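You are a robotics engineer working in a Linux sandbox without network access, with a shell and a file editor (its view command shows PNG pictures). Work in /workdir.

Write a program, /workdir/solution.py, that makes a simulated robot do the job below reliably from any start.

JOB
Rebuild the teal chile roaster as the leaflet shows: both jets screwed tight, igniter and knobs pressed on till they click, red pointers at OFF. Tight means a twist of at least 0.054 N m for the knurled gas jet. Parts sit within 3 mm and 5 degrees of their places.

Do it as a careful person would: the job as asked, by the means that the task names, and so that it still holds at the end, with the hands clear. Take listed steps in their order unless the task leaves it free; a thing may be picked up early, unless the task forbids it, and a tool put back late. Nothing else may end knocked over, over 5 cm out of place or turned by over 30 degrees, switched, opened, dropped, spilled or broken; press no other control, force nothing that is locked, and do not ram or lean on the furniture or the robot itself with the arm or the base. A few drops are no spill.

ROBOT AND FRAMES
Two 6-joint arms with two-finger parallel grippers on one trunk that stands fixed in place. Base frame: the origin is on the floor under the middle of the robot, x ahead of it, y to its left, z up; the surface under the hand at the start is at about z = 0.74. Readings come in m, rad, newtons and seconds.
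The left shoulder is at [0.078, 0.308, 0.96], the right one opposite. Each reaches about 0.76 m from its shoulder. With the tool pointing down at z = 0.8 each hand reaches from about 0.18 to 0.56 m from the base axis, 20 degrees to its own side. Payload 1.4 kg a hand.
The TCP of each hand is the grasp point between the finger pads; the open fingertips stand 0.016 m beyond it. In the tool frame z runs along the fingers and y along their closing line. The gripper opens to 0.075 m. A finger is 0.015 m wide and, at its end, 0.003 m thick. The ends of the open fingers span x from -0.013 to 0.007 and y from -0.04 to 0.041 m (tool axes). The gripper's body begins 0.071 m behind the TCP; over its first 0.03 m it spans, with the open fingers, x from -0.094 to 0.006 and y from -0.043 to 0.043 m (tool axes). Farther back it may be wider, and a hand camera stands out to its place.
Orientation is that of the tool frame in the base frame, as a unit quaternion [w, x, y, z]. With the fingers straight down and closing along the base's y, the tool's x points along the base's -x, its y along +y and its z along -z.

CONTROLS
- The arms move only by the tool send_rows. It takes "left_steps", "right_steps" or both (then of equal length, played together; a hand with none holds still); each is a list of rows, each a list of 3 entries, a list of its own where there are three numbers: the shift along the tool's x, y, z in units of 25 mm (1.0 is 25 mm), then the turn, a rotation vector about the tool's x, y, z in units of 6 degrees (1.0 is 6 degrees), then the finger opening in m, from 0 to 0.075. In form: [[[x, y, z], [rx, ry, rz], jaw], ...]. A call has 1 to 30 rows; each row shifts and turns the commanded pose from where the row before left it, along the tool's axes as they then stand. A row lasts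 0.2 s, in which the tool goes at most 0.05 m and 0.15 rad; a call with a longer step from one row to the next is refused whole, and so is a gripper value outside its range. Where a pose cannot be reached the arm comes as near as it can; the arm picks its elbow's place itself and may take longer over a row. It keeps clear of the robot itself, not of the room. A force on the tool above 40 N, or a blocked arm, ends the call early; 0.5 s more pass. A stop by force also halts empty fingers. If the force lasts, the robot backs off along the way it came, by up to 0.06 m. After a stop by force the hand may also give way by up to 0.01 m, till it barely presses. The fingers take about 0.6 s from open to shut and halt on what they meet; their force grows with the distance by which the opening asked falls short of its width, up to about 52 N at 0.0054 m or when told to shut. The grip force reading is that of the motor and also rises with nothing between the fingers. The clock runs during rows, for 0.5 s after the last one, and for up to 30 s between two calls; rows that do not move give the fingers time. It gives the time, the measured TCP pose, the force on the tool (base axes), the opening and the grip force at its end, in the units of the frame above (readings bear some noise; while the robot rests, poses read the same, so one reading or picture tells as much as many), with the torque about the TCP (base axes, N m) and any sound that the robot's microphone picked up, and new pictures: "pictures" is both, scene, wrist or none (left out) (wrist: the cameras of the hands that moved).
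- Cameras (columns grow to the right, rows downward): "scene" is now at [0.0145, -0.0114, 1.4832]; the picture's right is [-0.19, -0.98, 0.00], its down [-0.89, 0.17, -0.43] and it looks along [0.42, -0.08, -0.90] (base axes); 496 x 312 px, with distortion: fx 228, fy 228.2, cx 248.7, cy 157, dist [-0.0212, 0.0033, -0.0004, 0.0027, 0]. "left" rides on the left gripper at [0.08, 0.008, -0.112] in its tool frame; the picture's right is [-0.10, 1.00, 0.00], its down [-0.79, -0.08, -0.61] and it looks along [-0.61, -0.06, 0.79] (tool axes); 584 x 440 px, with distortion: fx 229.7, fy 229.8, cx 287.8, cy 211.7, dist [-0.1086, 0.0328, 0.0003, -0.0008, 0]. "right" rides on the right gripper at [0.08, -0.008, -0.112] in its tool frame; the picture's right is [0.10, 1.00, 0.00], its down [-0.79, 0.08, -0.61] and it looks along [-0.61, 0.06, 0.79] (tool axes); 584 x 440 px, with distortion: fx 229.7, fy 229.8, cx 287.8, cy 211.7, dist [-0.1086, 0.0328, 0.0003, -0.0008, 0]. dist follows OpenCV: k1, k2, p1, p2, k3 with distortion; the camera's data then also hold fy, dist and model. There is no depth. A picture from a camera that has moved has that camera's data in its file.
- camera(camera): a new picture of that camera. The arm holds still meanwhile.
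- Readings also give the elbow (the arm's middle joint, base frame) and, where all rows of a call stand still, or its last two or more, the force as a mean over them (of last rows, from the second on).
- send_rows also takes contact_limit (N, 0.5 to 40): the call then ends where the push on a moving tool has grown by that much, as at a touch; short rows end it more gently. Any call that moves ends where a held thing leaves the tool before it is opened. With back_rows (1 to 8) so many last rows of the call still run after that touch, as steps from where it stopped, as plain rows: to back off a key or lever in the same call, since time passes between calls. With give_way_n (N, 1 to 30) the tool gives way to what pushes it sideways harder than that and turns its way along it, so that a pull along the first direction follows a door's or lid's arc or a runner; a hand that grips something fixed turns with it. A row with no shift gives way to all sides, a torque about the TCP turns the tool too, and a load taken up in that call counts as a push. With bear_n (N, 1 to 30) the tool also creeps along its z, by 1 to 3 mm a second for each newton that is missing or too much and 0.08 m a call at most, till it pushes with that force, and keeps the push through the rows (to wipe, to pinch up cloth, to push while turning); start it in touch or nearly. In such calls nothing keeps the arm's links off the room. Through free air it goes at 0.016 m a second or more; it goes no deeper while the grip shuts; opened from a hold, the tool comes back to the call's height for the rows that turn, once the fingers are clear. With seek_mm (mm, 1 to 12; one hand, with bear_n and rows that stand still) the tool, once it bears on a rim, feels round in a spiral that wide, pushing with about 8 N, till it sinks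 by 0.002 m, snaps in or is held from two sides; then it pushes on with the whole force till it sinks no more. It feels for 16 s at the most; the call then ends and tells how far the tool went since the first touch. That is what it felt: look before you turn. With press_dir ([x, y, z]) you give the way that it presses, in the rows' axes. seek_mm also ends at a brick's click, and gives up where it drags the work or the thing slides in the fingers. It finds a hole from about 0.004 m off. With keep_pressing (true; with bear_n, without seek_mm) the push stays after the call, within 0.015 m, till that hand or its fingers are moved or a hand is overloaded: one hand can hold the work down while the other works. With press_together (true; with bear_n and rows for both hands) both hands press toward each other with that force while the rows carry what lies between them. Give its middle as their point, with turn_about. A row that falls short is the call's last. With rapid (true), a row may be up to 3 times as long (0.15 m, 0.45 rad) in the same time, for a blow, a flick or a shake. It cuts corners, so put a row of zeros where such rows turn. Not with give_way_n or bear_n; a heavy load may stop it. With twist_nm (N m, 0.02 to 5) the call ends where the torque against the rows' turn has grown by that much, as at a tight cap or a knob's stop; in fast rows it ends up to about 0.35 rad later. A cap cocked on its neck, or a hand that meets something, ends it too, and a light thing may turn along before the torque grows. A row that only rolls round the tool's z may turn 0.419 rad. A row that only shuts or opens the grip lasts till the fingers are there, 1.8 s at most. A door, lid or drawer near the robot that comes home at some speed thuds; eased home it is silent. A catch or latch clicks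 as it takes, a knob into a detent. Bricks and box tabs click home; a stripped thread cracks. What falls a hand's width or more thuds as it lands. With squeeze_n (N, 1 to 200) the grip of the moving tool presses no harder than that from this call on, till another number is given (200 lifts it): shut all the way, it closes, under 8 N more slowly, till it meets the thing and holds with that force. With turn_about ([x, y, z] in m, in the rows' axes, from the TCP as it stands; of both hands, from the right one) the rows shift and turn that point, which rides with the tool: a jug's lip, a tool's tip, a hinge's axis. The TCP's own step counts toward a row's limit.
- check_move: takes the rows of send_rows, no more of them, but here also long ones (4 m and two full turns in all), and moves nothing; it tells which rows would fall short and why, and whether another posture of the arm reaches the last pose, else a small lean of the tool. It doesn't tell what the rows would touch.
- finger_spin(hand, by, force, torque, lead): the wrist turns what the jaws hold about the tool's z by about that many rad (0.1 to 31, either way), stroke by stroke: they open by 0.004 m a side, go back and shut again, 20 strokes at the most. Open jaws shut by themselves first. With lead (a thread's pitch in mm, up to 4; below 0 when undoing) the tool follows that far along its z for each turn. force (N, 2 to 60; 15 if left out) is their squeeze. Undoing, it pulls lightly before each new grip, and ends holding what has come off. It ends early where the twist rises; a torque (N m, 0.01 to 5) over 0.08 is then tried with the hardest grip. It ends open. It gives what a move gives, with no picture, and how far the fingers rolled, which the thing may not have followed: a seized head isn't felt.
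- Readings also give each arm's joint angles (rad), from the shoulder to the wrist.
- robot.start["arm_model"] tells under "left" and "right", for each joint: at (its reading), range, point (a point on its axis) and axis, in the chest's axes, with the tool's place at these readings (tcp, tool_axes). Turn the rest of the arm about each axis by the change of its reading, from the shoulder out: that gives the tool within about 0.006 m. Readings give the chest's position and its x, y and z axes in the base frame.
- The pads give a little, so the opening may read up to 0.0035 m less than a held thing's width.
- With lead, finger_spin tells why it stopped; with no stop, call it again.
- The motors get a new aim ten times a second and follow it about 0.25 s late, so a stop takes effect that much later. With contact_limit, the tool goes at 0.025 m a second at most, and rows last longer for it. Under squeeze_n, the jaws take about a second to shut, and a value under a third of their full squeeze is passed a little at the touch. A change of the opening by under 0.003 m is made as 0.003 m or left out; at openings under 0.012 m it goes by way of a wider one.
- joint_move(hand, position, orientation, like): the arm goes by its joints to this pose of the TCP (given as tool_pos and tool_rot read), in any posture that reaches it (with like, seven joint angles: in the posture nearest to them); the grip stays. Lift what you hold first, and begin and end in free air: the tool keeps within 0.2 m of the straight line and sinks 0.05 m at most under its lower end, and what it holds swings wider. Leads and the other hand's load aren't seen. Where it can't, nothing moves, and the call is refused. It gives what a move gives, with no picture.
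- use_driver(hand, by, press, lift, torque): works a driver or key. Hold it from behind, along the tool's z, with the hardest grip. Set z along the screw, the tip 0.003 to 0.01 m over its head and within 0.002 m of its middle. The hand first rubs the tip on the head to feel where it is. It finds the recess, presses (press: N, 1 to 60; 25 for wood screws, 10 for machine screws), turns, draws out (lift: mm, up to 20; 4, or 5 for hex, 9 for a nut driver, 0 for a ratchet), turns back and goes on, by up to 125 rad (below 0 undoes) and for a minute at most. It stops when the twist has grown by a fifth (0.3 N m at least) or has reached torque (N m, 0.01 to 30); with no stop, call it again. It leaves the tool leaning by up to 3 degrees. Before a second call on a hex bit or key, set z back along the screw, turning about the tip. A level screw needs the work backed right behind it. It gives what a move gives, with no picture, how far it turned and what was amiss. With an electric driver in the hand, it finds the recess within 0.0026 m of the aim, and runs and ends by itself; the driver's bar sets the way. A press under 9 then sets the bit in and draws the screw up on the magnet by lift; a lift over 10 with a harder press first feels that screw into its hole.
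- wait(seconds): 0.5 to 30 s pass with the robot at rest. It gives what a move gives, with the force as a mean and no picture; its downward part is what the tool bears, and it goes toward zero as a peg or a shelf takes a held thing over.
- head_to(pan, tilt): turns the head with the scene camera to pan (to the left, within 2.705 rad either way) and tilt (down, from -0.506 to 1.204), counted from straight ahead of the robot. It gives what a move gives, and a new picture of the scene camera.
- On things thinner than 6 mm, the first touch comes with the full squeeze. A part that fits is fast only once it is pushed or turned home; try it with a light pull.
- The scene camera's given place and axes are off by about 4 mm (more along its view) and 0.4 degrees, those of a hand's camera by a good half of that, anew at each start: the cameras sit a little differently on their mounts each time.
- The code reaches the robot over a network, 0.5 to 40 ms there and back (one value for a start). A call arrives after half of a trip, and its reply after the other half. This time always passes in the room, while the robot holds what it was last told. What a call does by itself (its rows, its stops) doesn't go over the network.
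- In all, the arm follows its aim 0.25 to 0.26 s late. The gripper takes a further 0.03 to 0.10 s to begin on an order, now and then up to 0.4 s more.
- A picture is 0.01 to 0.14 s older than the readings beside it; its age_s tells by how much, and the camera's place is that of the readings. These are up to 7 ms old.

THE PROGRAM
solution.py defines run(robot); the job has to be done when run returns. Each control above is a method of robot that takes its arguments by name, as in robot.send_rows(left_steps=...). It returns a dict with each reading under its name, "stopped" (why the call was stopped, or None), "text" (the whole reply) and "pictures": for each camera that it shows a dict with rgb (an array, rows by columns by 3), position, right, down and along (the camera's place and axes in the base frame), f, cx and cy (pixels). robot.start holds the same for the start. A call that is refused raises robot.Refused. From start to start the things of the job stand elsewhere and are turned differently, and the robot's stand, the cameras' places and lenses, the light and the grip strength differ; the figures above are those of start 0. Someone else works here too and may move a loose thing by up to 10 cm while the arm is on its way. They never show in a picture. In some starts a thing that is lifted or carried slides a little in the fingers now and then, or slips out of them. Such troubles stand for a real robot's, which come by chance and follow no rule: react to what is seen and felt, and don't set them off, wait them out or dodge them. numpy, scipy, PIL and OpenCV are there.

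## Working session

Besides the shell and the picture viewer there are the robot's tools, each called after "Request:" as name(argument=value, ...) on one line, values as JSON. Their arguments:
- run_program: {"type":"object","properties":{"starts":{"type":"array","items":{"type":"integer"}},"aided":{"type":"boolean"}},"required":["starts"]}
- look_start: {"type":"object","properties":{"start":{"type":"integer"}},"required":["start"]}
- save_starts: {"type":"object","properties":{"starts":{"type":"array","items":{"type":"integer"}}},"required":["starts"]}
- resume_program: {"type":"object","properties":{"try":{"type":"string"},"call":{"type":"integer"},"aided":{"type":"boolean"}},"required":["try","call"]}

Start 0 reads:
time_s: 0.0
left_tool_pos: [0.2869, 0.4287, 0.9839]
left_tool_rot: [0.003, -0.001, 1.0, 0.008]
left_wrist_force: [0.1, -0.1, 0.1]
left_torque: [0.03, 0.02, 0.0]
left_width: 0.0751
left_grip_force: 0.1
left_joint angles: [-0.438, 0.094, 0.0, 1.71, 1.325, 1.583, -0.435]
left_elbow: [0.1011, 0.3189, 1.223]
right_tool_pos: [0.3178, -0.2347, 0.9849]
right_tool_rot: [0.0, 0.0, 1.0, 0.003]
right_wrist_force: [0.1, 0.4, 0.2]
right_torque: [0.01, 0.01, 0.01]
right_width: 0.0751
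right_grip_force: 0.1
right_joint angles: [0.211, 0.138, 0.0, 1.66, 1.344, 1.566, 0.211]
right_elbow: [0.115, -0.2878, 1.222]
chest position: [-0.0001, 0.0, 0.96]
chest axes: [[1.0, 0.0, 0.0], [0.0, 1.0, 0.0], [0.0, 0.0, 1.0]]
head pan, tilt: [-0.187, 1.129]
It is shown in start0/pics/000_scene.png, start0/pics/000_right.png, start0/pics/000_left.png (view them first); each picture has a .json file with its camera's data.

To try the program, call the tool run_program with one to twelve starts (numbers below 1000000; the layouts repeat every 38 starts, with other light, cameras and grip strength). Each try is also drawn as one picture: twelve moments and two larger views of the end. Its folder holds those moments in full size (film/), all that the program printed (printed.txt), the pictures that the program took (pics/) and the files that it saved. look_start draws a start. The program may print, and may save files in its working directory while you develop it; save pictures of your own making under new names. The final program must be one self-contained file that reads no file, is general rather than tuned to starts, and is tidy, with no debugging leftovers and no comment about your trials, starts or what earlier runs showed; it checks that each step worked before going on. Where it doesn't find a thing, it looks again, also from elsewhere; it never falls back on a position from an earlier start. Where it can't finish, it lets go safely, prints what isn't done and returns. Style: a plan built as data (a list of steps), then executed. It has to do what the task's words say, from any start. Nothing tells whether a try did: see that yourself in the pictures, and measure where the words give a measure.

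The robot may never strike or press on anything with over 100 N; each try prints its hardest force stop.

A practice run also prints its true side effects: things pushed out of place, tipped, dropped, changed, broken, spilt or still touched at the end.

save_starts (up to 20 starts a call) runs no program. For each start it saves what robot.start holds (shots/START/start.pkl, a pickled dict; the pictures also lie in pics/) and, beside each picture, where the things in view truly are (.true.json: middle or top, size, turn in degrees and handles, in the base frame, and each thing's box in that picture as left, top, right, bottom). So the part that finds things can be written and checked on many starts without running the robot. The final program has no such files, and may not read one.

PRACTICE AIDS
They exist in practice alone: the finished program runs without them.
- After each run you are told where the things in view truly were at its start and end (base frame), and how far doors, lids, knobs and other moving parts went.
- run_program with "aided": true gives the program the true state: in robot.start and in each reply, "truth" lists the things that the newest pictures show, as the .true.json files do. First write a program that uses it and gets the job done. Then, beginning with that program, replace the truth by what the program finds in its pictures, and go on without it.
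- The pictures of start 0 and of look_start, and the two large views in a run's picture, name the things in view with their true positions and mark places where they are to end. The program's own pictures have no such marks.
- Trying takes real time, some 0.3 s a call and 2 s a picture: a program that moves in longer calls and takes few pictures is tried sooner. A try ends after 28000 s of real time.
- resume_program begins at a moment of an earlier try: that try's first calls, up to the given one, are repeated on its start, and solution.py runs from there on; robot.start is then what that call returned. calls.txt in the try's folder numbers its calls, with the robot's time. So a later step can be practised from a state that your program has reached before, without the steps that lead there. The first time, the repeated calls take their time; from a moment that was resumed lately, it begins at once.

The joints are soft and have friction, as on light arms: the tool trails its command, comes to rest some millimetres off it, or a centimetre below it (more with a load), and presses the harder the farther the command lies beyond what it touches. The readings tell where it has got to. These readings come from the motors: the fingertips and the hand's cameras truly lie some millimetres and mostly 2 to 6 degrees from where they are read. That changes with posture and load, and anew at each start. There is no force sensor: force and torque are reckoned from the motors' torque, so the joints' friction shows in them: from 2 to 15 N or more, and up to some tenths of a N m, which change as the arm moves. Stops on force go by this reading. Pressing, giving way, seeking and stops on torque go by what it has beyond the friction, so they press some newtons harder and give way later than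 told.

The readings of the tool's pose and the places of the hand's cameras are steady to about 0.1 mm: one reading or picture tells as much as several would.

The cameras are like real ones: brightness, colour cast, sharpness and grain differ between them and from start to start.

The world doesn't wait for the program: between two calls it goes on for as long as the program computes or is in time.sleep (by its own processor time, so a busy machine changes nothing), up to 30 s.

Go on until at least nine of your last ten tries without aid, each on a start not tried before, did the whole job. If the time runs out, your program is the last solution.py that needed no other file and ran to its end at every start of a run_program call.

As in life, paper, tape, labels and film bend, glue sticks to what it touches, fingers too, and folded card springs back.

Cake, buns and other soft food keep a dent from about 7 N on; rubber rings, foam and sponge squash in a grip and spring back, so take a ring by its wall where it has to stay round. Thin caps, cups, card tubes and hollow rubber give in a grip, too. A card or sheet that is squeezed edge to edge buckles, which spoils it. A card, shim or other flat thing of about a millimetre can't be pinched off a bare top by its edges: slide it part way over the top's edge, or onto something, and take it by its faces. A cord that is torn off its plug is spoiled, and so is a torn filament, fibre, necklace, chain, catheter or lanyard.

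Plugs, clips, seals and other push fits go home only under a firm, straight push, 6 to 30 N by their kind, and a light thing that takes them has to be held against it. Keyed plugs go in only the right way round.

```bash
cd /workdir; ls -laR . | head -50; cat start0/pics/*.json; nproc; free -g; python3 -V; pip list 2>/dev/null
```

```text
.:
total 16
drwxr-xr-x  4 agent agent 4096 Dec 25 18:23 .
drwxr-xr-x 22 root  root  4096 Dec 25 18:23 ..
drwxr-xr-x  2 agent agent 4096 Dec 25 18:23 pics
drwxr-xr-x  3 agent agent 4096 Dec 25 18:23 start0

./pics:
total 8
drwxr-xr-x 2 agent agent 4096 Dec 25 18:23 .
drwxr-xr-x 4 agent agent 4096 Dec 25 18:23 ..

./start0:
total 12
drwxr-xr-x 3 agent agent 4096 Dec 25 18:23 .
drwxr-xr-x 4 agent agent 4096 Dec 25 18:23 ..
drwxr-xr-x 2 agent agent 4096 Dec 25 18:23 pics

./start0/pics:
total 944
drwxr-xr-x 2 agent agent   4096 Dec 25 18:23 .
drwxr-xr-x 3 agent agent   4096 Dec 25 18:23 ..
-rw-r--r-- 1 agent agent    275 Jan  1  1970 000_left.json
-rw-r--r-- 1 agent agent 342541 Jan  1  1970 000_left.png
-rw-r--r-- 1 agent agent    276 Jan  1  1970 000_right.json
-rw-r--r-- 1 agent agent 382159 Jan  1  1970 000_right.png
-rw-r--r-- 1 agent agent    279 Jan  1  1970 000_scene.json
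-rw-r--r-- 1 agent agent 215338 Jan  1  1970 000_scene.png
{"position": [0.2059, 0.4343, 1.0963], "right": [0.0943, 0.9954, 0.0163], "down": [0.784, -0.0844, 0.6149], "along": [0.6134, -0.0452, -0.7884], "f": 229.7, "cx": 287.8, "cy": 211.7, "fy": 229.8, "dist": [-0.1086, 0.0328, 0.0003, -0.0008, 0], "model": "radial", "age_s": 0.1}{"position": [0.239, -0.2431, 1.0975], "right": [-0.0973, 0.9953, 0.005], "down": [0.7873, 0.0738, 0.6122], "along": [0.6089, 0.0635, -0.7907], "f": 229.7, "cx": 287.8, "cy": 211.7, "fy": 229.8, "dist": [-0.1086, 0.0328, 0.0003, -0.0008, 0], "model": "radial", "age_s": 0.078}{"position": [0.0145, -0.0114, 1.4832], "right": [-0.1856, -0.9826, 0.0], "down": [-0.8885, 0.1679, -0.4271], "along": [0.4197, -0.0793, -0.9042], "f": 228.0, "cx": 248.7, "cy": 157.0, "fy": 228.2, "dist": [-0.0212, 0.0033, -0.0004, 0.0027, 0], "model": "radial", "age_s": 0.082}2
               total        used        free      shared  buff/cache   available
Mem:               3           0           3           0           0           3
Swap:              0           0           0
Python 3.13.15
```

View /workdir/start0/pics/000_scene.png

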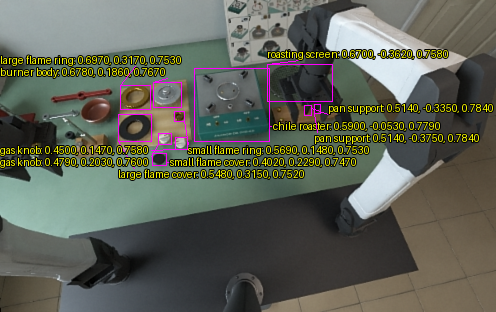

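View /workdir/start0/pics/000_right.png

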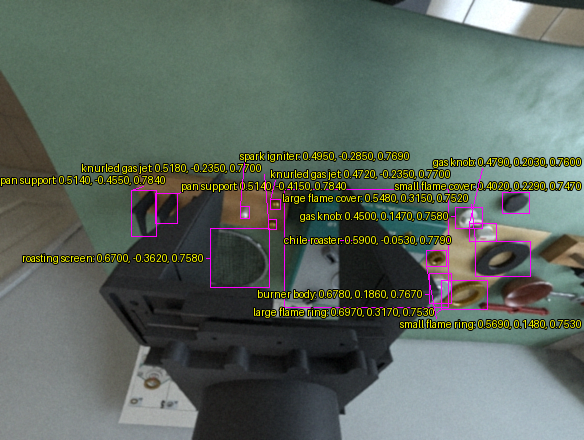

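View /workdir/start0/pics/000_left.png

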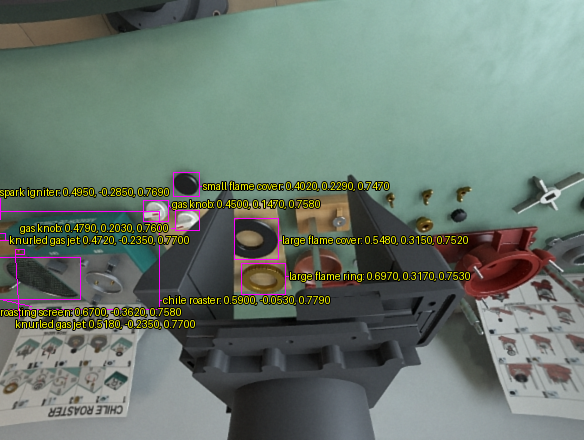

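Request:
save_starts(starts=[0,1,2,3,4,5,6,7,8,9,10,11,12,13,14,15,16,17,18,19])

```text
shots/0: start.pkl, pics/000_scene.true.json, pics/000_right.true.json, pics/000_left.true.json
shots/1: start.pkl, pics/000_scene.true.json, pics/000_right.true.json, pics/000_left.true.json
shots/2: start.pkl, pics/000_scene.true.json, pics/000_right.true.json, pics/000_left.true.json
shots/3: start.pkl, pics/000_scene.true.json, pics/000_right.true.json, pics/000_left.true.json
shots/4: start.pkl, pics/000_scene.true.json, pics/000_right.true.json, pics/000_left.true.json
shots/5: start.pkl, pics/000_scene.true.json, pics/000_right.true.json, pics/000_left.true.json
shots/6: start.pkl, pics/000_scene.true.json, pics/000_right.true.json, pics/000_left.true.json
shots/7: start.pkl, pics/000_scene.true.json, pics/000_right.true.json, pics/000_left.true.json
shots/8: start.pkl, pics/000_scene.true.json, pics/000_right.true.json, pics/000_left.true.json
shots/9: start.pkl, pics/000_scene.true.json, pics/000_right.true.json, pics/000_left.true.json
shots/10: start.pkl, pics/000_scene.true.json, pics/000_right.true.json, pics/000_left.true.json
shots/11: start.pkl, pics/000_scene.true.json, pics/000_right.true.json, pics/000_left.true.json
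shots/12: start.pkl, pics/000_scene.true.json, pics/000_right.true.json, pics/000_left.true.json
shots/13: start.pkl, pics/000_scene.true.json, pics/000_right.true.json, pics/000_left.true.json
shots/14: start.pkl, pics/000_scene.true.json, pics/000_right.true.json, pics/000_left.true.json
shots/15: start.pkl, pics/000_scene.true.json, pics/000_right.true.json, pics/000_left.true.json
shots/16: start.pkl, pics/000_scene.true.json, pics/000_right.true.json, pics/000_left.true.json
shots/17: start.pkl, pics/000_scene.true.json, pics/000_right.true.json, pics/000_left.true.json
shots/18: start.pkl, pics/000_scene.true.json, pics/000_right.true.json, pics/000_left.true.json
shots/19: start.pkl, pics/000_scene.true.json, pics/000_right.true.json, pics/000_left.true.json
```

Request:
look_start(start=1)

```text
time_s: 0.0
left_tool_pos: [0.2705, 0.4488, 0.9833]
left_tool_rot: [-0.001, 0.0, 1.0, 0.009]
left_wrist_force: [-0.1, 1.4, -0.5]
left_torque: [0.06, -0.02, 0.01]
left_width: 0.075
left_grip_force: 0.1
left_joint angles: [-0.518, 0.08, 0.0, 1.73, 1.325, 1.587, -0.518]
left_elbow: [0.096, 0.3201, 1.223]
right_tool_pos: [0.2499, -0.4765, 0.9833]
right_tool_rot: [-0.003, 0.001, 1.0, -0.009]
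right_wrist_force: [0.7, -0.9, 0.1]
right_torque: [-0.04, -0.02, 0.04]
right_width: 0.075
right_grip_force: 0.1
right_joint angles: [-0.637, 0.073, 0.0, 1.738, 1.325, 1.587, -0.635]
right_elbow: [0.092, -0.323, 1.2232]
chest position: [-0.0002, -0.0, 0.9601]
chest axes: [[1.0, 0.0004, 0.0], [-0.0004, 1.0, 0.0], [0.0, 0.0, 1.0]]
head pan, tilt: [0.113, 0.81]
pictures: runs/002_start1/pics/000_scene.png, runs/002_start1/pics/000_right.png, runs/002_start1/pics/000_left.png
```

```bash
cd /workdir; ls -R shots/0 runs; cat shots/0/pics/000_scene.true.json; echo; cat shots/0/pics/000_right.true.json; python3 -c "
import pickle
s=pickle.load(open('shots/0/start.pkl','rb'))
for k,v in s.items():
    if k=='pictures':
        for c,p in v.items(): print(c,{a:(b.shape if a=='rgb' else b) for a,b in p.items()})
    else: print(k,':',v)
"; python3 -c "
import numpy,scipy,cv2,PIL;print(numpy.__version__,scipy.__version__,cv2.__version__,PIL.__version__)
import matplotlib"
```

```text
runs:
002_start1

runs/002_start1:
pics

runs/002_start1/pics:
000_left.json
000_left.png
000_right.json
000_right.png
000_scene.json
000_scene.png

shots/0:
pics
start.pkl

shots/0/pics:
000_left.json
000_left.png
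000_left.true.json
000_right.json
000_right.png
000_right.true.json
000_scene.json
000_scene.png
000_scene.true.json
{"time_s": 0.0, "things": [{"name": "chile roaster", "centre": [0.59, -0.053, 0.779], "size": [0.25, 0.296, 0.077], "yaw": -91.0, "tilt": 0, "foot_top_z": [0.74, 0.817], "box": [194, 68, 269, 141]}, {"name": "burner body", "centre": [0.678, 0.186, 0.767], "size": [0.112, 0.112, 0.043], "yaw": 2.0, "tilt": 0, "foot_top_z": [0.746, 0.789], "box": [153, 82, 181, 107]}, {"name": "large flame ring", "centre": [0.697, 0.317, 0.753], "size": [0.112, 0.112, 0.014], "yaw": -90.0, "tilt": 0, "foot_top_z": [0.746, 0.76], "box": [120, 85, 150, 109]}, {"name": "large flame cover", "centre": [0.548, 0.315, 0.752], "size": [0.12, 0.12, 0.012], "yaw": -90.0, "tilt": 0, "foot_top_z": [0.746, 0.758], "box": [118, 114, 151, 141]}, {"name": "small flame ring", "centre": [0.569, 0.148, 0.753], "size": [0.038, 0.036, 0.014], "yaw": -84.0, "tilt": 0, "foot_top_z": [0.746, 0.76], "box": [174, 111, 184, 121]}, {"name": "small flame cover", "centre": [0.402, 0.229, 0.747], "size": [0.044, 0.044, 0.014], "yaw": 67.0, "tilt": 0, "foot_top_z": [0.74, 0.754], "box": [152, 153, 166, 165]}, {"name": "pan support", "centre": [0.514, -0.335, 0.784], "size": [0.062, 0.008, 0.077], "yaw": -180.0, "tilt": 0, "foot_top_z": [0.746, 0.823], "box": [304, 105, 311, 115]}, {"name": "pan support", "centre": [0.514, -0.375, 0.784], "size": [0.062, 0.008, 0.077], "yaw": -180.0, "tilt": 0, "foot_top_z": [0.746, 0.823], "box": [314, 104, 320, 113]}, {"name": "pan support", "centre": [0.514, -0.415, 0.784], "size": [0.062, 0.008, 0.077], "yaw": -180.0, "tilt": 0, "foot_top_z": [0.746, 0.823]}, {"name": "pan support", "centre": [0.514, -0.455, 0.784], "size": [0.062, 0.008, 0.077], "yaw": -180.0, "tilt":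 0, "foot_top_z": [0.746, 0.823]}, {"name": "roasting screen", "centre": [0.67, -0.362, 0.758], "size": [0.272, 0.2, 0.036], "yaw": -88.0, "tilt": 0, "foot_top_z": [0.74, 0.776], "handles": [[0.673, -0.461, 0.766]], "box": [267, 64, 332, 101]}, {"name": "knurled gas jet", "centre": [0.472, -0.235, 0.77], "size": [0.015, 0.015, 0.016], "yaw": -90.0, "tilt": 0, "foot_top_z": [0.762, 0.777]}, {"name": "knurled gas jet", "centre": [0.518, -0.235, 0.77], "size": [0.015, 0.015, 0.016], "yaw": -90.0, "tilt": 0, "foot_top_z": [0.762, 0.777]}, {"name": "spark igniter", "centre": [0.495, -0.285, 0.769], "size": [0.012, 0.012, 0.032], "yaw": -90.0, "tilt": 0, "foot_top_z": [0.753, 0.785]}, {"name": "gas knob", "centre": [0.45, 0.147, 0.758], "size": [0.04, 0.038, 0.028], "yaw": 2.0, "tilt": 14, "foot_top_z": [0.739, 0.777], "box": [175, 137, 187, 149]}, {"name": "gas knob", "centre": [0.479, 0.203, 0.76], "size": [0.04, 0.038, 0.028], "yaw": -170.0, "tilt": 0, "foot_top_z": [0.746, 0.774], "box": [158, 133, 171, 144]}]}
{"time_s": 0.0, "things": [{"name": "chile roaster", "centre": [0.59, -0.053, 0.779], "size": [0.25, 0.296, 0.077], "yaw": -91.0, "tilt": 0, "foot_top_z": [0.74, 0.817], "box": [284, 189, 448, 307]}, {"name": "burner body", "centre": [0.678, 0.186, 0.767], "size": [0.112, 0.112, 0.043], "yaw": 2.0, "tilt": 0, "foot_top_z": [0.746, 0.789], "box": [429, 273, 451, 303]}, {"name": "large flame ring", "centre": [0.697, 0.317, 0.753], "size": [0.112, 0.112, 0.014], "yaw": -90.0, "tilt": 0, "foot_top_z": [0.746, 0.76], "box": [441, 280, 487, 309]}, {"name": "large flame cover", "centre": [0.548, 0.315, 0.752], "size": [0.12, 0.12, 0.012], "yaw": -90.0, "tilt": 0, "foot_top_z": [0.746, 0.758], "box": [475, 241, 530, 276]}, {"name": "small flame ring", "centre": [0.569, 0.148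, 0.753], "size": [0.038, 0.036, 0.014], "yaw": -84.0, "tilt": 0, "foot_top_z": [0.746, 0.76], "box": [426, 250, 446, 266]}, {"name": "small flame cover", "centre": [0.402, 0.229, 0.747], "size": [0.044, 0.044, 0.014], "yaw": 67.0, "tilt": 0, "foot_top_z": [0.74, 0.754], "box": [502, 192, 529, 213]}, {"name": "pan support", "centre": [0.514, -0.335, 0.784], "size": [0.062, 0.008, 0.077], "yaw": -180.0, "tilt": 0, "foot_top_z": [0.746, 0.823]}, {"name": "pan support", "centre": [0.514, -0.375, 0.784], "size": [0.062, 0.008, 0.077], "yaw": -180.0, "tilt": 0, "foot_top_z": [0.746, 0.823]}, {"name": "pan support", "centre": [0.514, -0.415, 0.784], "size": [0.062, 0.008, 0.077], "yaw": -180.0, "tilt": 0, "foot_top_z": [0.746, 0.823], "box": [155, 193, 177, 223]}, {"name": "pan support", "centre": [0.514, -0.455, 0.784], "size": [0.062, 0.008, 0.077], "yaw": -180.0, "tilt": 0, "foot_top_z": [0.746, 0.823], "box": [131, 190, 156, 236]}, {"name": "roasting screen", "centre": [0.67, -0.362, 0.758], "size": [0.272, 0.2, 0.036], "yaw": -88.0, "tilt": 0, "foot_top_z": [0.74, 0.776], "handles": [[0.673, -0.461, 0.766]], "box": [210, 228, 269, 287]}, {"name": "knurled gas jet", "centre": [0.472, -0.235, 0.77], "size": [0.015, 0.015, 0.016], "yaw": -90.0, "tilt": 0, "foot_top_z": [0.762, 0.777], "box": [270, 199, 280, 209]}, {"name": "knurled gas jet", "centre": [0.518, -0.235, 0.77], "size": [0.015, 0.015, 0.016], "yaw": -90.0, "tilt": 0, "foot_top_z": [0.762, 0.777], "box": [268, 219, 276, 229]}, {"name": "spark igniter", "centre": [0.495, -0.285, 0.769], "size": [0.012, 0.012, 0.032], "yaw": -90.0, "tilt": 0, "foot_top_z": [0.753, 0.785], "box": [240, 206, 249, 218]}, {"name": "gas knob", "centre": [0.45, 0.147, 0.758], "size": [0.04, 0.038, 0.028], "yaw": 2.0, "tilt": 14, "foot_top_z":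 [0.739, 0.777], "box": [455, 207, 482, 228]}, {"name": "gas knob", "centre": [0.479, 0.203, 0.76], "size": [0.04, 0.038, 0.028], "yaw": -170.0, "tilt": 0, "foot_top_z": [0.746, 0.774], "box": [469, 223, 496, 241]}]}stopped : None
text : time_s: 0.0
left_tool_pos: [0.2869, 0.4287, 0.9839]
left_tool_rot: [0.003, -0.001, 1.0, 0.008]
left_wrist_force: [0.1, -0.1, 0.1]
left_torque: [0.03, 0.02, 0.0]
left_width: 0.0751
left_grip_force: 0.1
left_joint angles: [-0.438, 0.094, 0.0, 1.71, 1.325, 1.583, -0.435]
left_elbow: [0.1011, 0.3189, 1.223]
right_tool_pos: [0.3178, -0.2347, 0.9849]
right_tool_rot: [0.0, 0.0, 1.0, 0.003]
right_wrist_force: [0.1, 0.4, 0.2]
right_torque: [0.01, 0.01, 0.01]
right_width: 0.0751
right_grip_force: 0.1
right_joint angles: [0.211, 0.138, 0.0, 1.66, 1.344, 1.566, 0.211]
right_elbow: [0.115, -0.2878, 1.222]
chest position: [-0.0001, 0.0, 0.96]
chest axes: [[1.0, 0.0, 0.0], [0.0, 1.0, 0.0], [0.0, 0.0, 1.0]]
head pan, tilt: [-0.187, 1.129]
time_s : 0.0
left_tool_pos : [0.2869, 0.4287, 0.9839]
left_tool_rot : [0.003, -0.001, 1.0, 0.008]
left_wrist_force : [0.1, -0.1, 0.1]
left_torque : [0.03, 0.02, 0.0]
left_width : 0.0751
left_grip_force : 0.1
left_joint angles : [-0.438, 0.094, 0.0, 1.71, 1.325, 1.583, -0.435]
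left_elbow : [0.1011, 0.3189, 1.223]
right_tool_pos : [0.3178, -0.2347, 0.9849]
right_tool_rot : [0.0, 0.0, 1.0, 0.003]
right_wrist_force : [0.1, 0.4, 0.2]
right_torque : [0.01, 0.01, 0.01]
right_width : 0.0751
right_grip_force : 0.1
right_joint angles : [0.211, 0.138, 0.0, 1.66, 1.344, 1.566, 0.211]
right_elbow : [0.115, -0.2878, 1.222]
chest position : [-0.0001, 0.0, 0.96]
chest axes : [[1.0, 0.0, 0.0], [0.0, 1.0, 0.0], [0.0, 0.0, 1.0]]
head pan, tilt : [-0.187, 1.129]
scene {'position': array([ 0.0145, -0.0114,  1.4832]), 'right': array([-0.1856, -0.9826,  0.    ]), 'down': array([-0.8885,  0.1679, -0.4271]), 'along': array([ 0.4197, -0.0793, -0.9042]), 'f': 228.0, 'cx': 248.7, 'cy': 157.0, 'fy': 228.2, 'dist': array([-0.0212,  0.0033, -0.0004,  0.0027,  0.    ]), 'model': 'radial', 'age_s': 0.082, 'rgb': (312, 496, 3)}
right {'position': array([ 0.239 , -0.2431,  1.0975]), 'right': array([-0.0973,  0.9953,  0.005 ]), 'down': array([0.7873, 0.0738, 0.6122]), 'along': array([ 0.6089,  0.0635, -0.7907]), 'f': 229.7, 'cx': 287.8, 'cy': 211.7, 'fy': 229.8, 'dist': array([-0.1086,  0.0328,  0.0003, -0.0008,  0.    ]), 'model': 'radial', 'age_s': 0.078, 'rgb': (440, 584, 3)}
left {'position': array([0.2059, 0.4343, 1.0963]), 'right': array([0.0943, 0.9954, 0.0163]), 'down': array([ 0.784 , -0.0844,  0.6149]), 'along': array([ 0.6134, -0.0452, -0.7884]), 'f': 229.7, 'cx': 287.8, 'cy': 211.7, 'fy': 229.8, 'dist': array([-0.1086,  0.0328,  0.0003, -0.0008,  0.    ]), 'model': 'radial', 'age_s': 0.1, 'rgb': (440, 584, 3)}
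arm_model : {'left': {'at': [-0.4372, 0.0946, 0.0, 1.71007, 1.32558, 1.58266, -0.43476], 'range': [[-2.58309, 3.01942], [-1.53589, 2.05949], [0.0, 0.0], [0.03491, 3.05433], [-1.53589, 1.53589], [0.03491, 3.10669], [-2.05949, 2.05949]], 'point': [[0.06, 0.3, -0.0409], [0.0781, 0.3084, 0.0], [0.0781, 0.3084, 0.0], [0.1007, 0.319, 0.2628], [0.3292, 0.4258, 0.2644], [0.3657, 0.4429, 0.1909], [0.3301, 0.4267, 0.1551]], 'axis': [[0.0, 0.0, -1.0], [-0.4235, 0.9059, 0.0], [0.0, 0.0, 0.0], [-0.4235, 0.9059, 0.0], [-0.4235, 0.9059, 0.0], [0.9058, 0.4235, 0.0114], [-0.0053, -0.0156, 0.9999]], 'slides': [False, False, False, False, False, False, False], 'tcp': [0.2868, 0.4287, 0.0239], 'tool_axes': [[-1.0, -0.0026, -0.0054], [-0.0027, 0.9999, 0.0156], [0.0053, 0.0156, -0.9999]]}, 'right': {'at': [0.21066, 0.13753, 0.0, 1.65911, 1.34408, 1.56608, 0.21118], 'range': [[-2.58309, 3.01942], [-1.53589, 2.05949], [0.0, 0.0], [0.03491, 3.05433], [-1.53589, 1.53589], [0.03491, 3.10669], [-2.05949, 2.05949]], 'point': [[0.06, -0.3, -0.0409], [0.0796, -0.2958, 0.0], [0.0796, -0.2958, 0.0], [0.115, -0.2882, 0.2615], [0.3616, -0.2355, 0.2651], [0.4003, -0.2272, 0.1912], [0.3617, -0.2353, 0.1558]], 'axis': [[0.0, 0.0, 1.0], [-0.2091, 0.9779, 0.0], [0.0, 0.0, 0.0], [-0.2091, 0.9779, 0.0], [-0.2091, 0.9779, 0.0], [-0.9779, -0.2091, -0.001], [0.0, 0.0048, -1.0]], 'slides': [False, False, False, False, False, False, False], 'tcp': [0.3177, -0.2347, 0.0248], 'tool_axes': [[-1.0, 0.0006, 0.0], [0.0006, 1.0, 0.0048], [0.0, 0.0048, -1.0]]}}
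2.3.5 1.16.1 4.12.0 12.3.0Traceback (most recent call last):
  File "<string>", line 3, in <module>
    import matplotlib
ModuleNotFoundError: No module named 'matplotlib'
```

View /workdir/runs/002_start1/pics/000_scene.png

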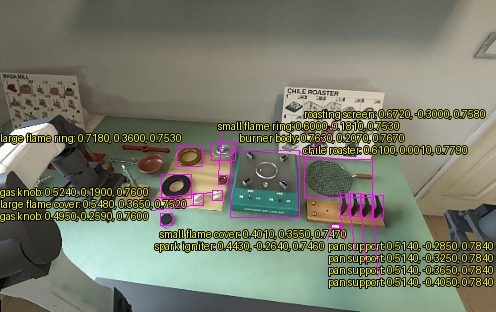

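```bash
cd /workdir; mkdir -p v tools; cat > tools/mont.py <<'E'
import sys,cv2,numpy as np
def mont(ims,cols,scale=1,labels=None,interp=cv2.INTER_CUBIC):
    ims=[cv2.resize(i,None,fx=scale,fy=scale,interpolation=interp if scale>=1 else cv2.INTER_AREA) for i in ims]
    h=max(i.shape[0] for i in ims);w=max(i.shape[1] for i in ims)
    rows=(len(ims)+cols-1)//cols
    o=np.zeros((rows*h,cols*w,3),np.uint8)
    for k,i in enumerate(ims):
        if i.ndim==2:i=cv2.cvtColor(i,cv2.COLOR_GRAY2BGR)
        r,c=divmod(k,cols);o[r*h:r*h+i.shape[0],c*w:c*w+i.shape[1]]=i
        if labels: cv2.putText(o,str(labels[k]),(c*w+4,r*h+14),0,0.5,(0,255,255),1)
    return o
if __name__=='__main__':
    out,cols,scale=sys.argv[1],int(sys.argv[2]),float(sys.argv[3])
    fs=sys.argv[4:]
    cv2.imwrite(out,mont([cv2.imread(f) for f in fs],cols,scale,[f[-28:] for f in fs]))
E
python3 tools/mont.py v/a.png 4 1 $(for i in $(seq 0 15); do echo shots/$i/pics/000_scene.png; done)
python3 - <<'E'
import json,glob
for i in range(20):
    d=json.load(open(f'/workdir/shots/{i}/pics/000_scene.true.json'))
    print(i)
    for t in d['things']:
        if i<5: print('   ',t['name'],t['centre'],t['size'],t['yaw'],t['tilt'],t['foot_top_z'],t.get('handles',''))
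E
```

```text
0
    chile roaster [0.59, -0.053, 0.779] [0.25, 0.296, 0.077] -91.0 0 [0.74, 0.817] 
    burner body [0.678, 0.186, 0.767] [0.112, 0.112, 0.043] 2.0 0 [0.746, 0.789] 
    large flame ring [0.697, 0.317, 0.753] [0.112, 0.112, 0.014] -90.0 0 [0.746, 0.76] 
    large flame cover [0.548, 0.315, 0.752] [0.12, 0.12, 0.012] -90.0 0 [0.746, 0.758] 
    small flame ring [0.569, 0.148, 0.753] [0.038, 0.036, 0.014] -84.0 0 [0.746, 0.76] 
    small flame cover [0.402, 0.229, 0.747] [0.044, 0.044, 0.014] 67.0 0 [0.74, 0.754] 
    pan support [0.514, -0.335, 0.784] [0.062, 0.008, 0.077] -180.0 0 [0.746, 0.823] 
    pan support [0.514, -0.375, 0.784] [0.062, 0.008, 0.077] -180.0 0 [0.746, 0.823] 
    pan support [0.514, -0.415, 0.784] [0.062, 0.008, 0.077] -180.0 0 [0.746, 0.823] 
    pan support [0.514, -0.455, 0.784] [0.062, 0.008, 0.077] -180.0 0 [0.746, 0.823] 
    roasting screen [0.67, -0.362, 0.758] [0.272, 0.2, 0.036] -88.0 0 [0.74, 0.776] [[0.673, -0.461, 0.766]]
    knurled gas jet [0.472, -0.235, 0.77] [0.015, 0.015, 0.016] -90.0 0 [0.762, 0.777] 
    knurled gas jet [0.518, -0.235, 0.77] [0.015, 0.015, 0.016] -90.0 0 [0.762, 0.777] 
    spark igniter [0.495, -0.285, 0.769] [0.012, 0.012, 0.032] -90.0 0 [0.753, 0.785] 
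    gas knob [0.45, 0.147, 0.758] [0.04, 0.038, 0.028] 2.0 14 [0.739, 0.777] 
    gas knob [0.479, 0.203, 0.76] [0.04, 0.038, 0.028] -170.0 0 [0.746, 0.774] 
1
    chile roaster [0.61, 0.001, 0.779] [0.25, 0.296, 0.077] -90.0 0 [0.74, 0.817] 
    burner body [0.763, 0.207, 0.767] [0.112, 0.112, 0.043] -91.0 7 [0.739, 0.796] 
    large flame ring [0.718, 0.36, 0.753] [0.112, 0.112, 0.014] -88.0 0 [0.746, 0.76] 
    large flame cover [0.548, 0.365, 0.752] [0.12, 0.12, 0.012] -90.0 0 [0.746, 0.758] 
    small flame ring [0.6, 0.181, 0.753] [0.038, 0.036, 0.014] 127.0 0 [0.746, 0.76] 
    small flame cover [0.401, 0.355, 0.747] [0.044, 0.044, 0.014] -110.0 0 [0.74, 0.754] 
    pan support [0.514, -0.285, 0.784] [0.062, 0.008, 0.077] -180.0 0 [0.746, 0.823] 
    pan support [0.514, -0.325, 0.784] [0.062, 0.008, 0.077] -180.0 0 [0.746, 0.823] 
    pan support [0.514, -0.365, 0.784] [0.062, 0.008, 0.077] -180.0 0 [0.746, 0.823] 
    pan support [0.514, -0.405, 0.784] [0.062, 0.008, 0.077] -180.0 0 [0.746, 0.823] 
    roasting screen [0.672, -0.3, 0.758] [0.272, 0.2, 0.036] -90.0 0 [0.74, 0.776] [[0.672, -0.399, 0.766]]
    knurled gas jet [0.472, -0.185, 0.77] [0.015, 0.015, 0.016] -90.0 0 [0.762, 0.777] 
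    knurled gas jet [0.518, -0.185, 0.77] [0.015, 0.015, 0.016] -90.0 0 [0.762, 0.777] 
    spark igniter [0.443, -0.264, 0.746] [0.012, 0.012, 0.032] 89.0 90 [0.74, 0.752] 
    gas knob [0.524, 0.19, 0.76] [0.04, 0.038, 0.028] -151.0 0 [0.746, 0.774] 
    gas knob [0.495, 0.259, 0.76] [0.04, 0.038, 0.028] -125.0 0 [0.746, 0.774] 
2
    chile roaster [0.573, 0.0, 0.779] [0.25, 0.296, 0.077] -90.0 0 [0.74, 0.817] 
    burner body [0.647, 0.221, 0.767] [0.112, 0.112, 0.043] -90.0 0 [0.746, 0.789] 
    large flame ring [0.647, 0.367, 0.753] [0.112, 0.112, 0.014] -90.0 0 [0.746, 0.76] 
    large flame cover [0.498, 0.365, 0.752] [0.12, 0.12, 0.012] -90.0 0 [0.746, 0.758] 
    small flame ring [0.53, 0.183, 0.753] [0.038, 0.036, 0.014] -90.0 0 [0.746, 0.76] 
    small flame cover [0.53, 0.255, 0.753] [0.044, 0.044, 0.014] -90.0 0 [0.746, 0.76] 
    pan support [0.47, -0.274, 0.784] [0.062, 0.008, 0.077] -179.0 0 [0.746, 0.823] 
    pan support [0.471, -0.314, 0.784] [0.062, 0.008, 0.077] -179.0 0 [0.746, 0.823] 
    pan support [0.472, -0.354, 0.784] [0.062, 0.008, 0.077] -179.0 0 [0.746, 0.823] 
    pan support [0.472, -0.394, 0.784] [0.062, 0.008, 0.077] -179.0 0 [0.746, 0.823] 
    roasting screen [0.622, -0.3, 0.758] [0.272, 0.2, 0.036] -90.0 0 [0.74, 0.776] [[0.622, -0.399, 0.766]]
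    knurled gas jet [0.427, -0.175, 0.77] [0.015, 0.015, 0.016] -89.0 0 [0.762, 0.777] 
    knurled gas jet [0.473, -0.174, 0.77] [0.015, 0.015, 0.016] -89.0 0 [0.762, 0.777] 
    spark igniter [0.45, -0.225, 0.769] [0.012, 0.012, 0.032] -89.0 0 [0.753, 0.785] 
    gas knob [0.445, 0.187, 0.76] [0.04, 0.038, 0.028] -65.0 0 [0.746, 0.774] 
    gas knob [0.397, 0.273, 0.758] [0.04, 0.038, 0.028] -73.0 12 [0.739, 0.776] 
3
    chile roaster [0.566, -0.11, 0.779] [0.25, 0.296, 0.077] -90.0 0 [0.74, 0.817] 
    burner body [0.647, 0.121, 0.767] [0.112, 0.112, 0.043] -90.0 0 [0.746, 0.789] 
    large flame ring [0.679, 0.264, 0.753] [0.112, 0.112, 0.014] -98.0 0 [0.746, 0.76] 
    large flame cover [0.498, 0.265, 0.752] [0.12, 0.12, 0.012] -90.0 0 [0.746, 0.758] 
    small flame ring [0.53, 0.083, 0.753] [0.038, 0.036, 0.014] -90.0 0 [0.746, 0.76] 
    small flame cover [0.504, 0.156, 0.753] [0.044, 0.044, 0.014] 130.0 0 [0.746, 0.76] 
    pan support [0.468, -0.391, 0.784] [0.062, 0.008, 0.077] -179.0 0 [0.746, 0.823] 
    pan support [0.468, -0.431, 0.784] [0.062, 0.008, 0.077] -179.0 0 [0.746, 0.823] 
    pan support [0.469, -0.471, 0.784] [0.062, 0.008, 0.077] -179.0 0 [0.746, 0.823] 
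    pan support [0.47, -0.511, 0.784] [0.062, 0.008, 0.077] -179.0 0 [0.746, 0.823] 
    roasting screen [0.622, -0.4, 0.758] [0.272, 0.2, 0.036] -90.0 0 [0.74, 0.776] [[0.622, -0.499, 0.766]]
    knurled gas jet [0.424, -0.291, 0.77] [0.015, 0.015, 0.016] -89.0 0 [0.762, 0.777] 
    knurled gas jet [0.47, -0.291, 0.77] [0.015, 0.015, 0.016] -89.0 0 [0.762, 0.777] 
    spark igniter [0.392, -0.345, 0.746] [0.012, 0.012, 0.032] -126.0 90 [0.74, 0.752] 
    gas knob [0.431, 0.078, 0.76] [0.04, 0.038, 0.028] 70.0 0 [0.746, 0.774] 
    gas knob [0.353, 0.195, 0.754] [0.04, 0.038, 0.028] 69.0 0 [0.74, 0.768] 
4
    chile roaster [0.56, -0.014, 0.779] [0.25, 0.296, 0.077] -89.0 0 [0.74, 0.817] 
    burner body [0.647, 0.221, 0.767] [0.112, 0.112, 0.043] -90.0 0 [0.746, 0.789] 
    large flame ring [0.709, 0.357, 0.753] [0.112, 0.112, 0.014] 6.0 0 [0.746, 0.76] 
    large flame cover [0.498, 0.365, 0.752] [0.12, 0.12, 0.012] -90.0 0 [0.746, 0.758] 
    small flame ring [0.356, 0.309, 0.747] [0.038, 0.036, 0.014] 1.0 0 [0.74, 0.754] 
    small flame cover [0.52, 0.246, 0.753] [0.044, 0.044, 0.014] -2.0 0 [0.746, 0.76] 
    pan support [0.464, -0.285, 0.784] [0.062, 0.008, 0.077] -180.0 0 [0.746, 0.823] 
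    pan support [0.464, -0.325, 0.784] [0.062, 0.008, 0.077] -180.0 0 [0.746, 0.823] 
    pan support [0.464, -0.365, 0.784] [0.062, 0.008, 0.077] -180.0 0 [0.746, 0.823] 
    pan support [0.464, -0.405, 0.784] [0.062, 0.008, 0.077] -180.0 0 [0.746, 0.823] 
    roasting screen [0.624, -0.306, 0.758] [0.272, 0.2, 0.036] -91.0 0 [0.74, 0.776] [[0.622, -0.405, 0.766]]
    knurled gas jet [0.422, -0.185, 0.77] [0.015, 0.015, 0.016] -90.0 0 [0.762, 0.777] 
    knurled gas jet [0.468, -0.185, 0.77] [0.015, 0.015, 0.016] -90.0 0 [0.762, 0.777] 
    spark igniter [0.445, -0.235, 0.769] [0.012, 0.012, 0.032] -90.0 0 [0.753, 0.785] 
    gas knob [0.415, 0.187, 0.76] [0.04, 0.038, 0.028] 160.0 0 [0.746, 0.774] 
    gas knob [0.381, 0.25, 0.754] [0.04, 0.038, 0.028] 9.0 0 [0.74, 0.768] 
5
6
7
8
9
10
11
12
13
14
15
16
17
18
19
```

Request:
save_starts(starts=[20,21,22,23,24,25,26,27,28,29,30,31,32,33,34,35,36,37])

```text
shots/20: start.pkl, pics/000_scene.true.json, pics/000_right.true.json, pics/000_left.true.json
shots/21: start.pkl, pics/000_scene.true.json, pics/000_right.true.json, pics/000_left.true.json
shots/22: start.pkl, pics/000_scene.true.json, pics/000_right.true.json, pics/000_left.true.json
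shots/23: start.pkl, pics/000_scene.true.json, pics/000_right.true.json, pics/000_left.true.json
shots/24: start.pkl, pics/000_scene.true.json, pics/000_right.true.json, pics/000_left.true.json
shots/25: start.pkl, pics/000_scene.true.json, pics/000_right.true.json, pics/000_left.true.json
shots/26: start.pkl, pics/000_scene.true.json, pics/000_right.true.json, pics/000_left.true.json
shots/27: start.pkl, pics/000_scene.true.json, pics/000_right.true.json, pics/000_left.true.json
shots/28: start.pkl, pics/000_scene.true.json, pics/000_right.true.json, pics/000_left.true.json
shots/29: start.pkl, pics/000_scene.true.json, pics/000_right.true.json, pics/000_left.true.json
shots/30: start.pkl, pics/000_scene.true.json, pics/000_right.true.json, pics/000_left.true.json
shots/31: start.pkl, pics/000_scene.true.json, pics/000_right.true.json, pics/000_left.true.json
shots/32: start.pkl, pics/000_scene.true.json, pics/000_right.true.json, pics/000_left.true.json
shots/33: start.pkl, pics/000_scene.true.json, pics/000_right.true.json, pics/000_left.true.json
shots/34: start.pkl, pics/000_scene.true.json, pics/000_right.true.json, pics/000_left.true.json
shots/35: start.pkl, pics/000_scene.true.json, pics/000_right.true.json, pics/000_left.true.json
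shots/36: start.pkl, pics/000_scene.true.json, pics/000_right.true.json, pics/000_left.true.json
shots/37: start.pkl, pics/000_scene.true.json, pics/000_right.true.json, pics/000_left.true.json
```

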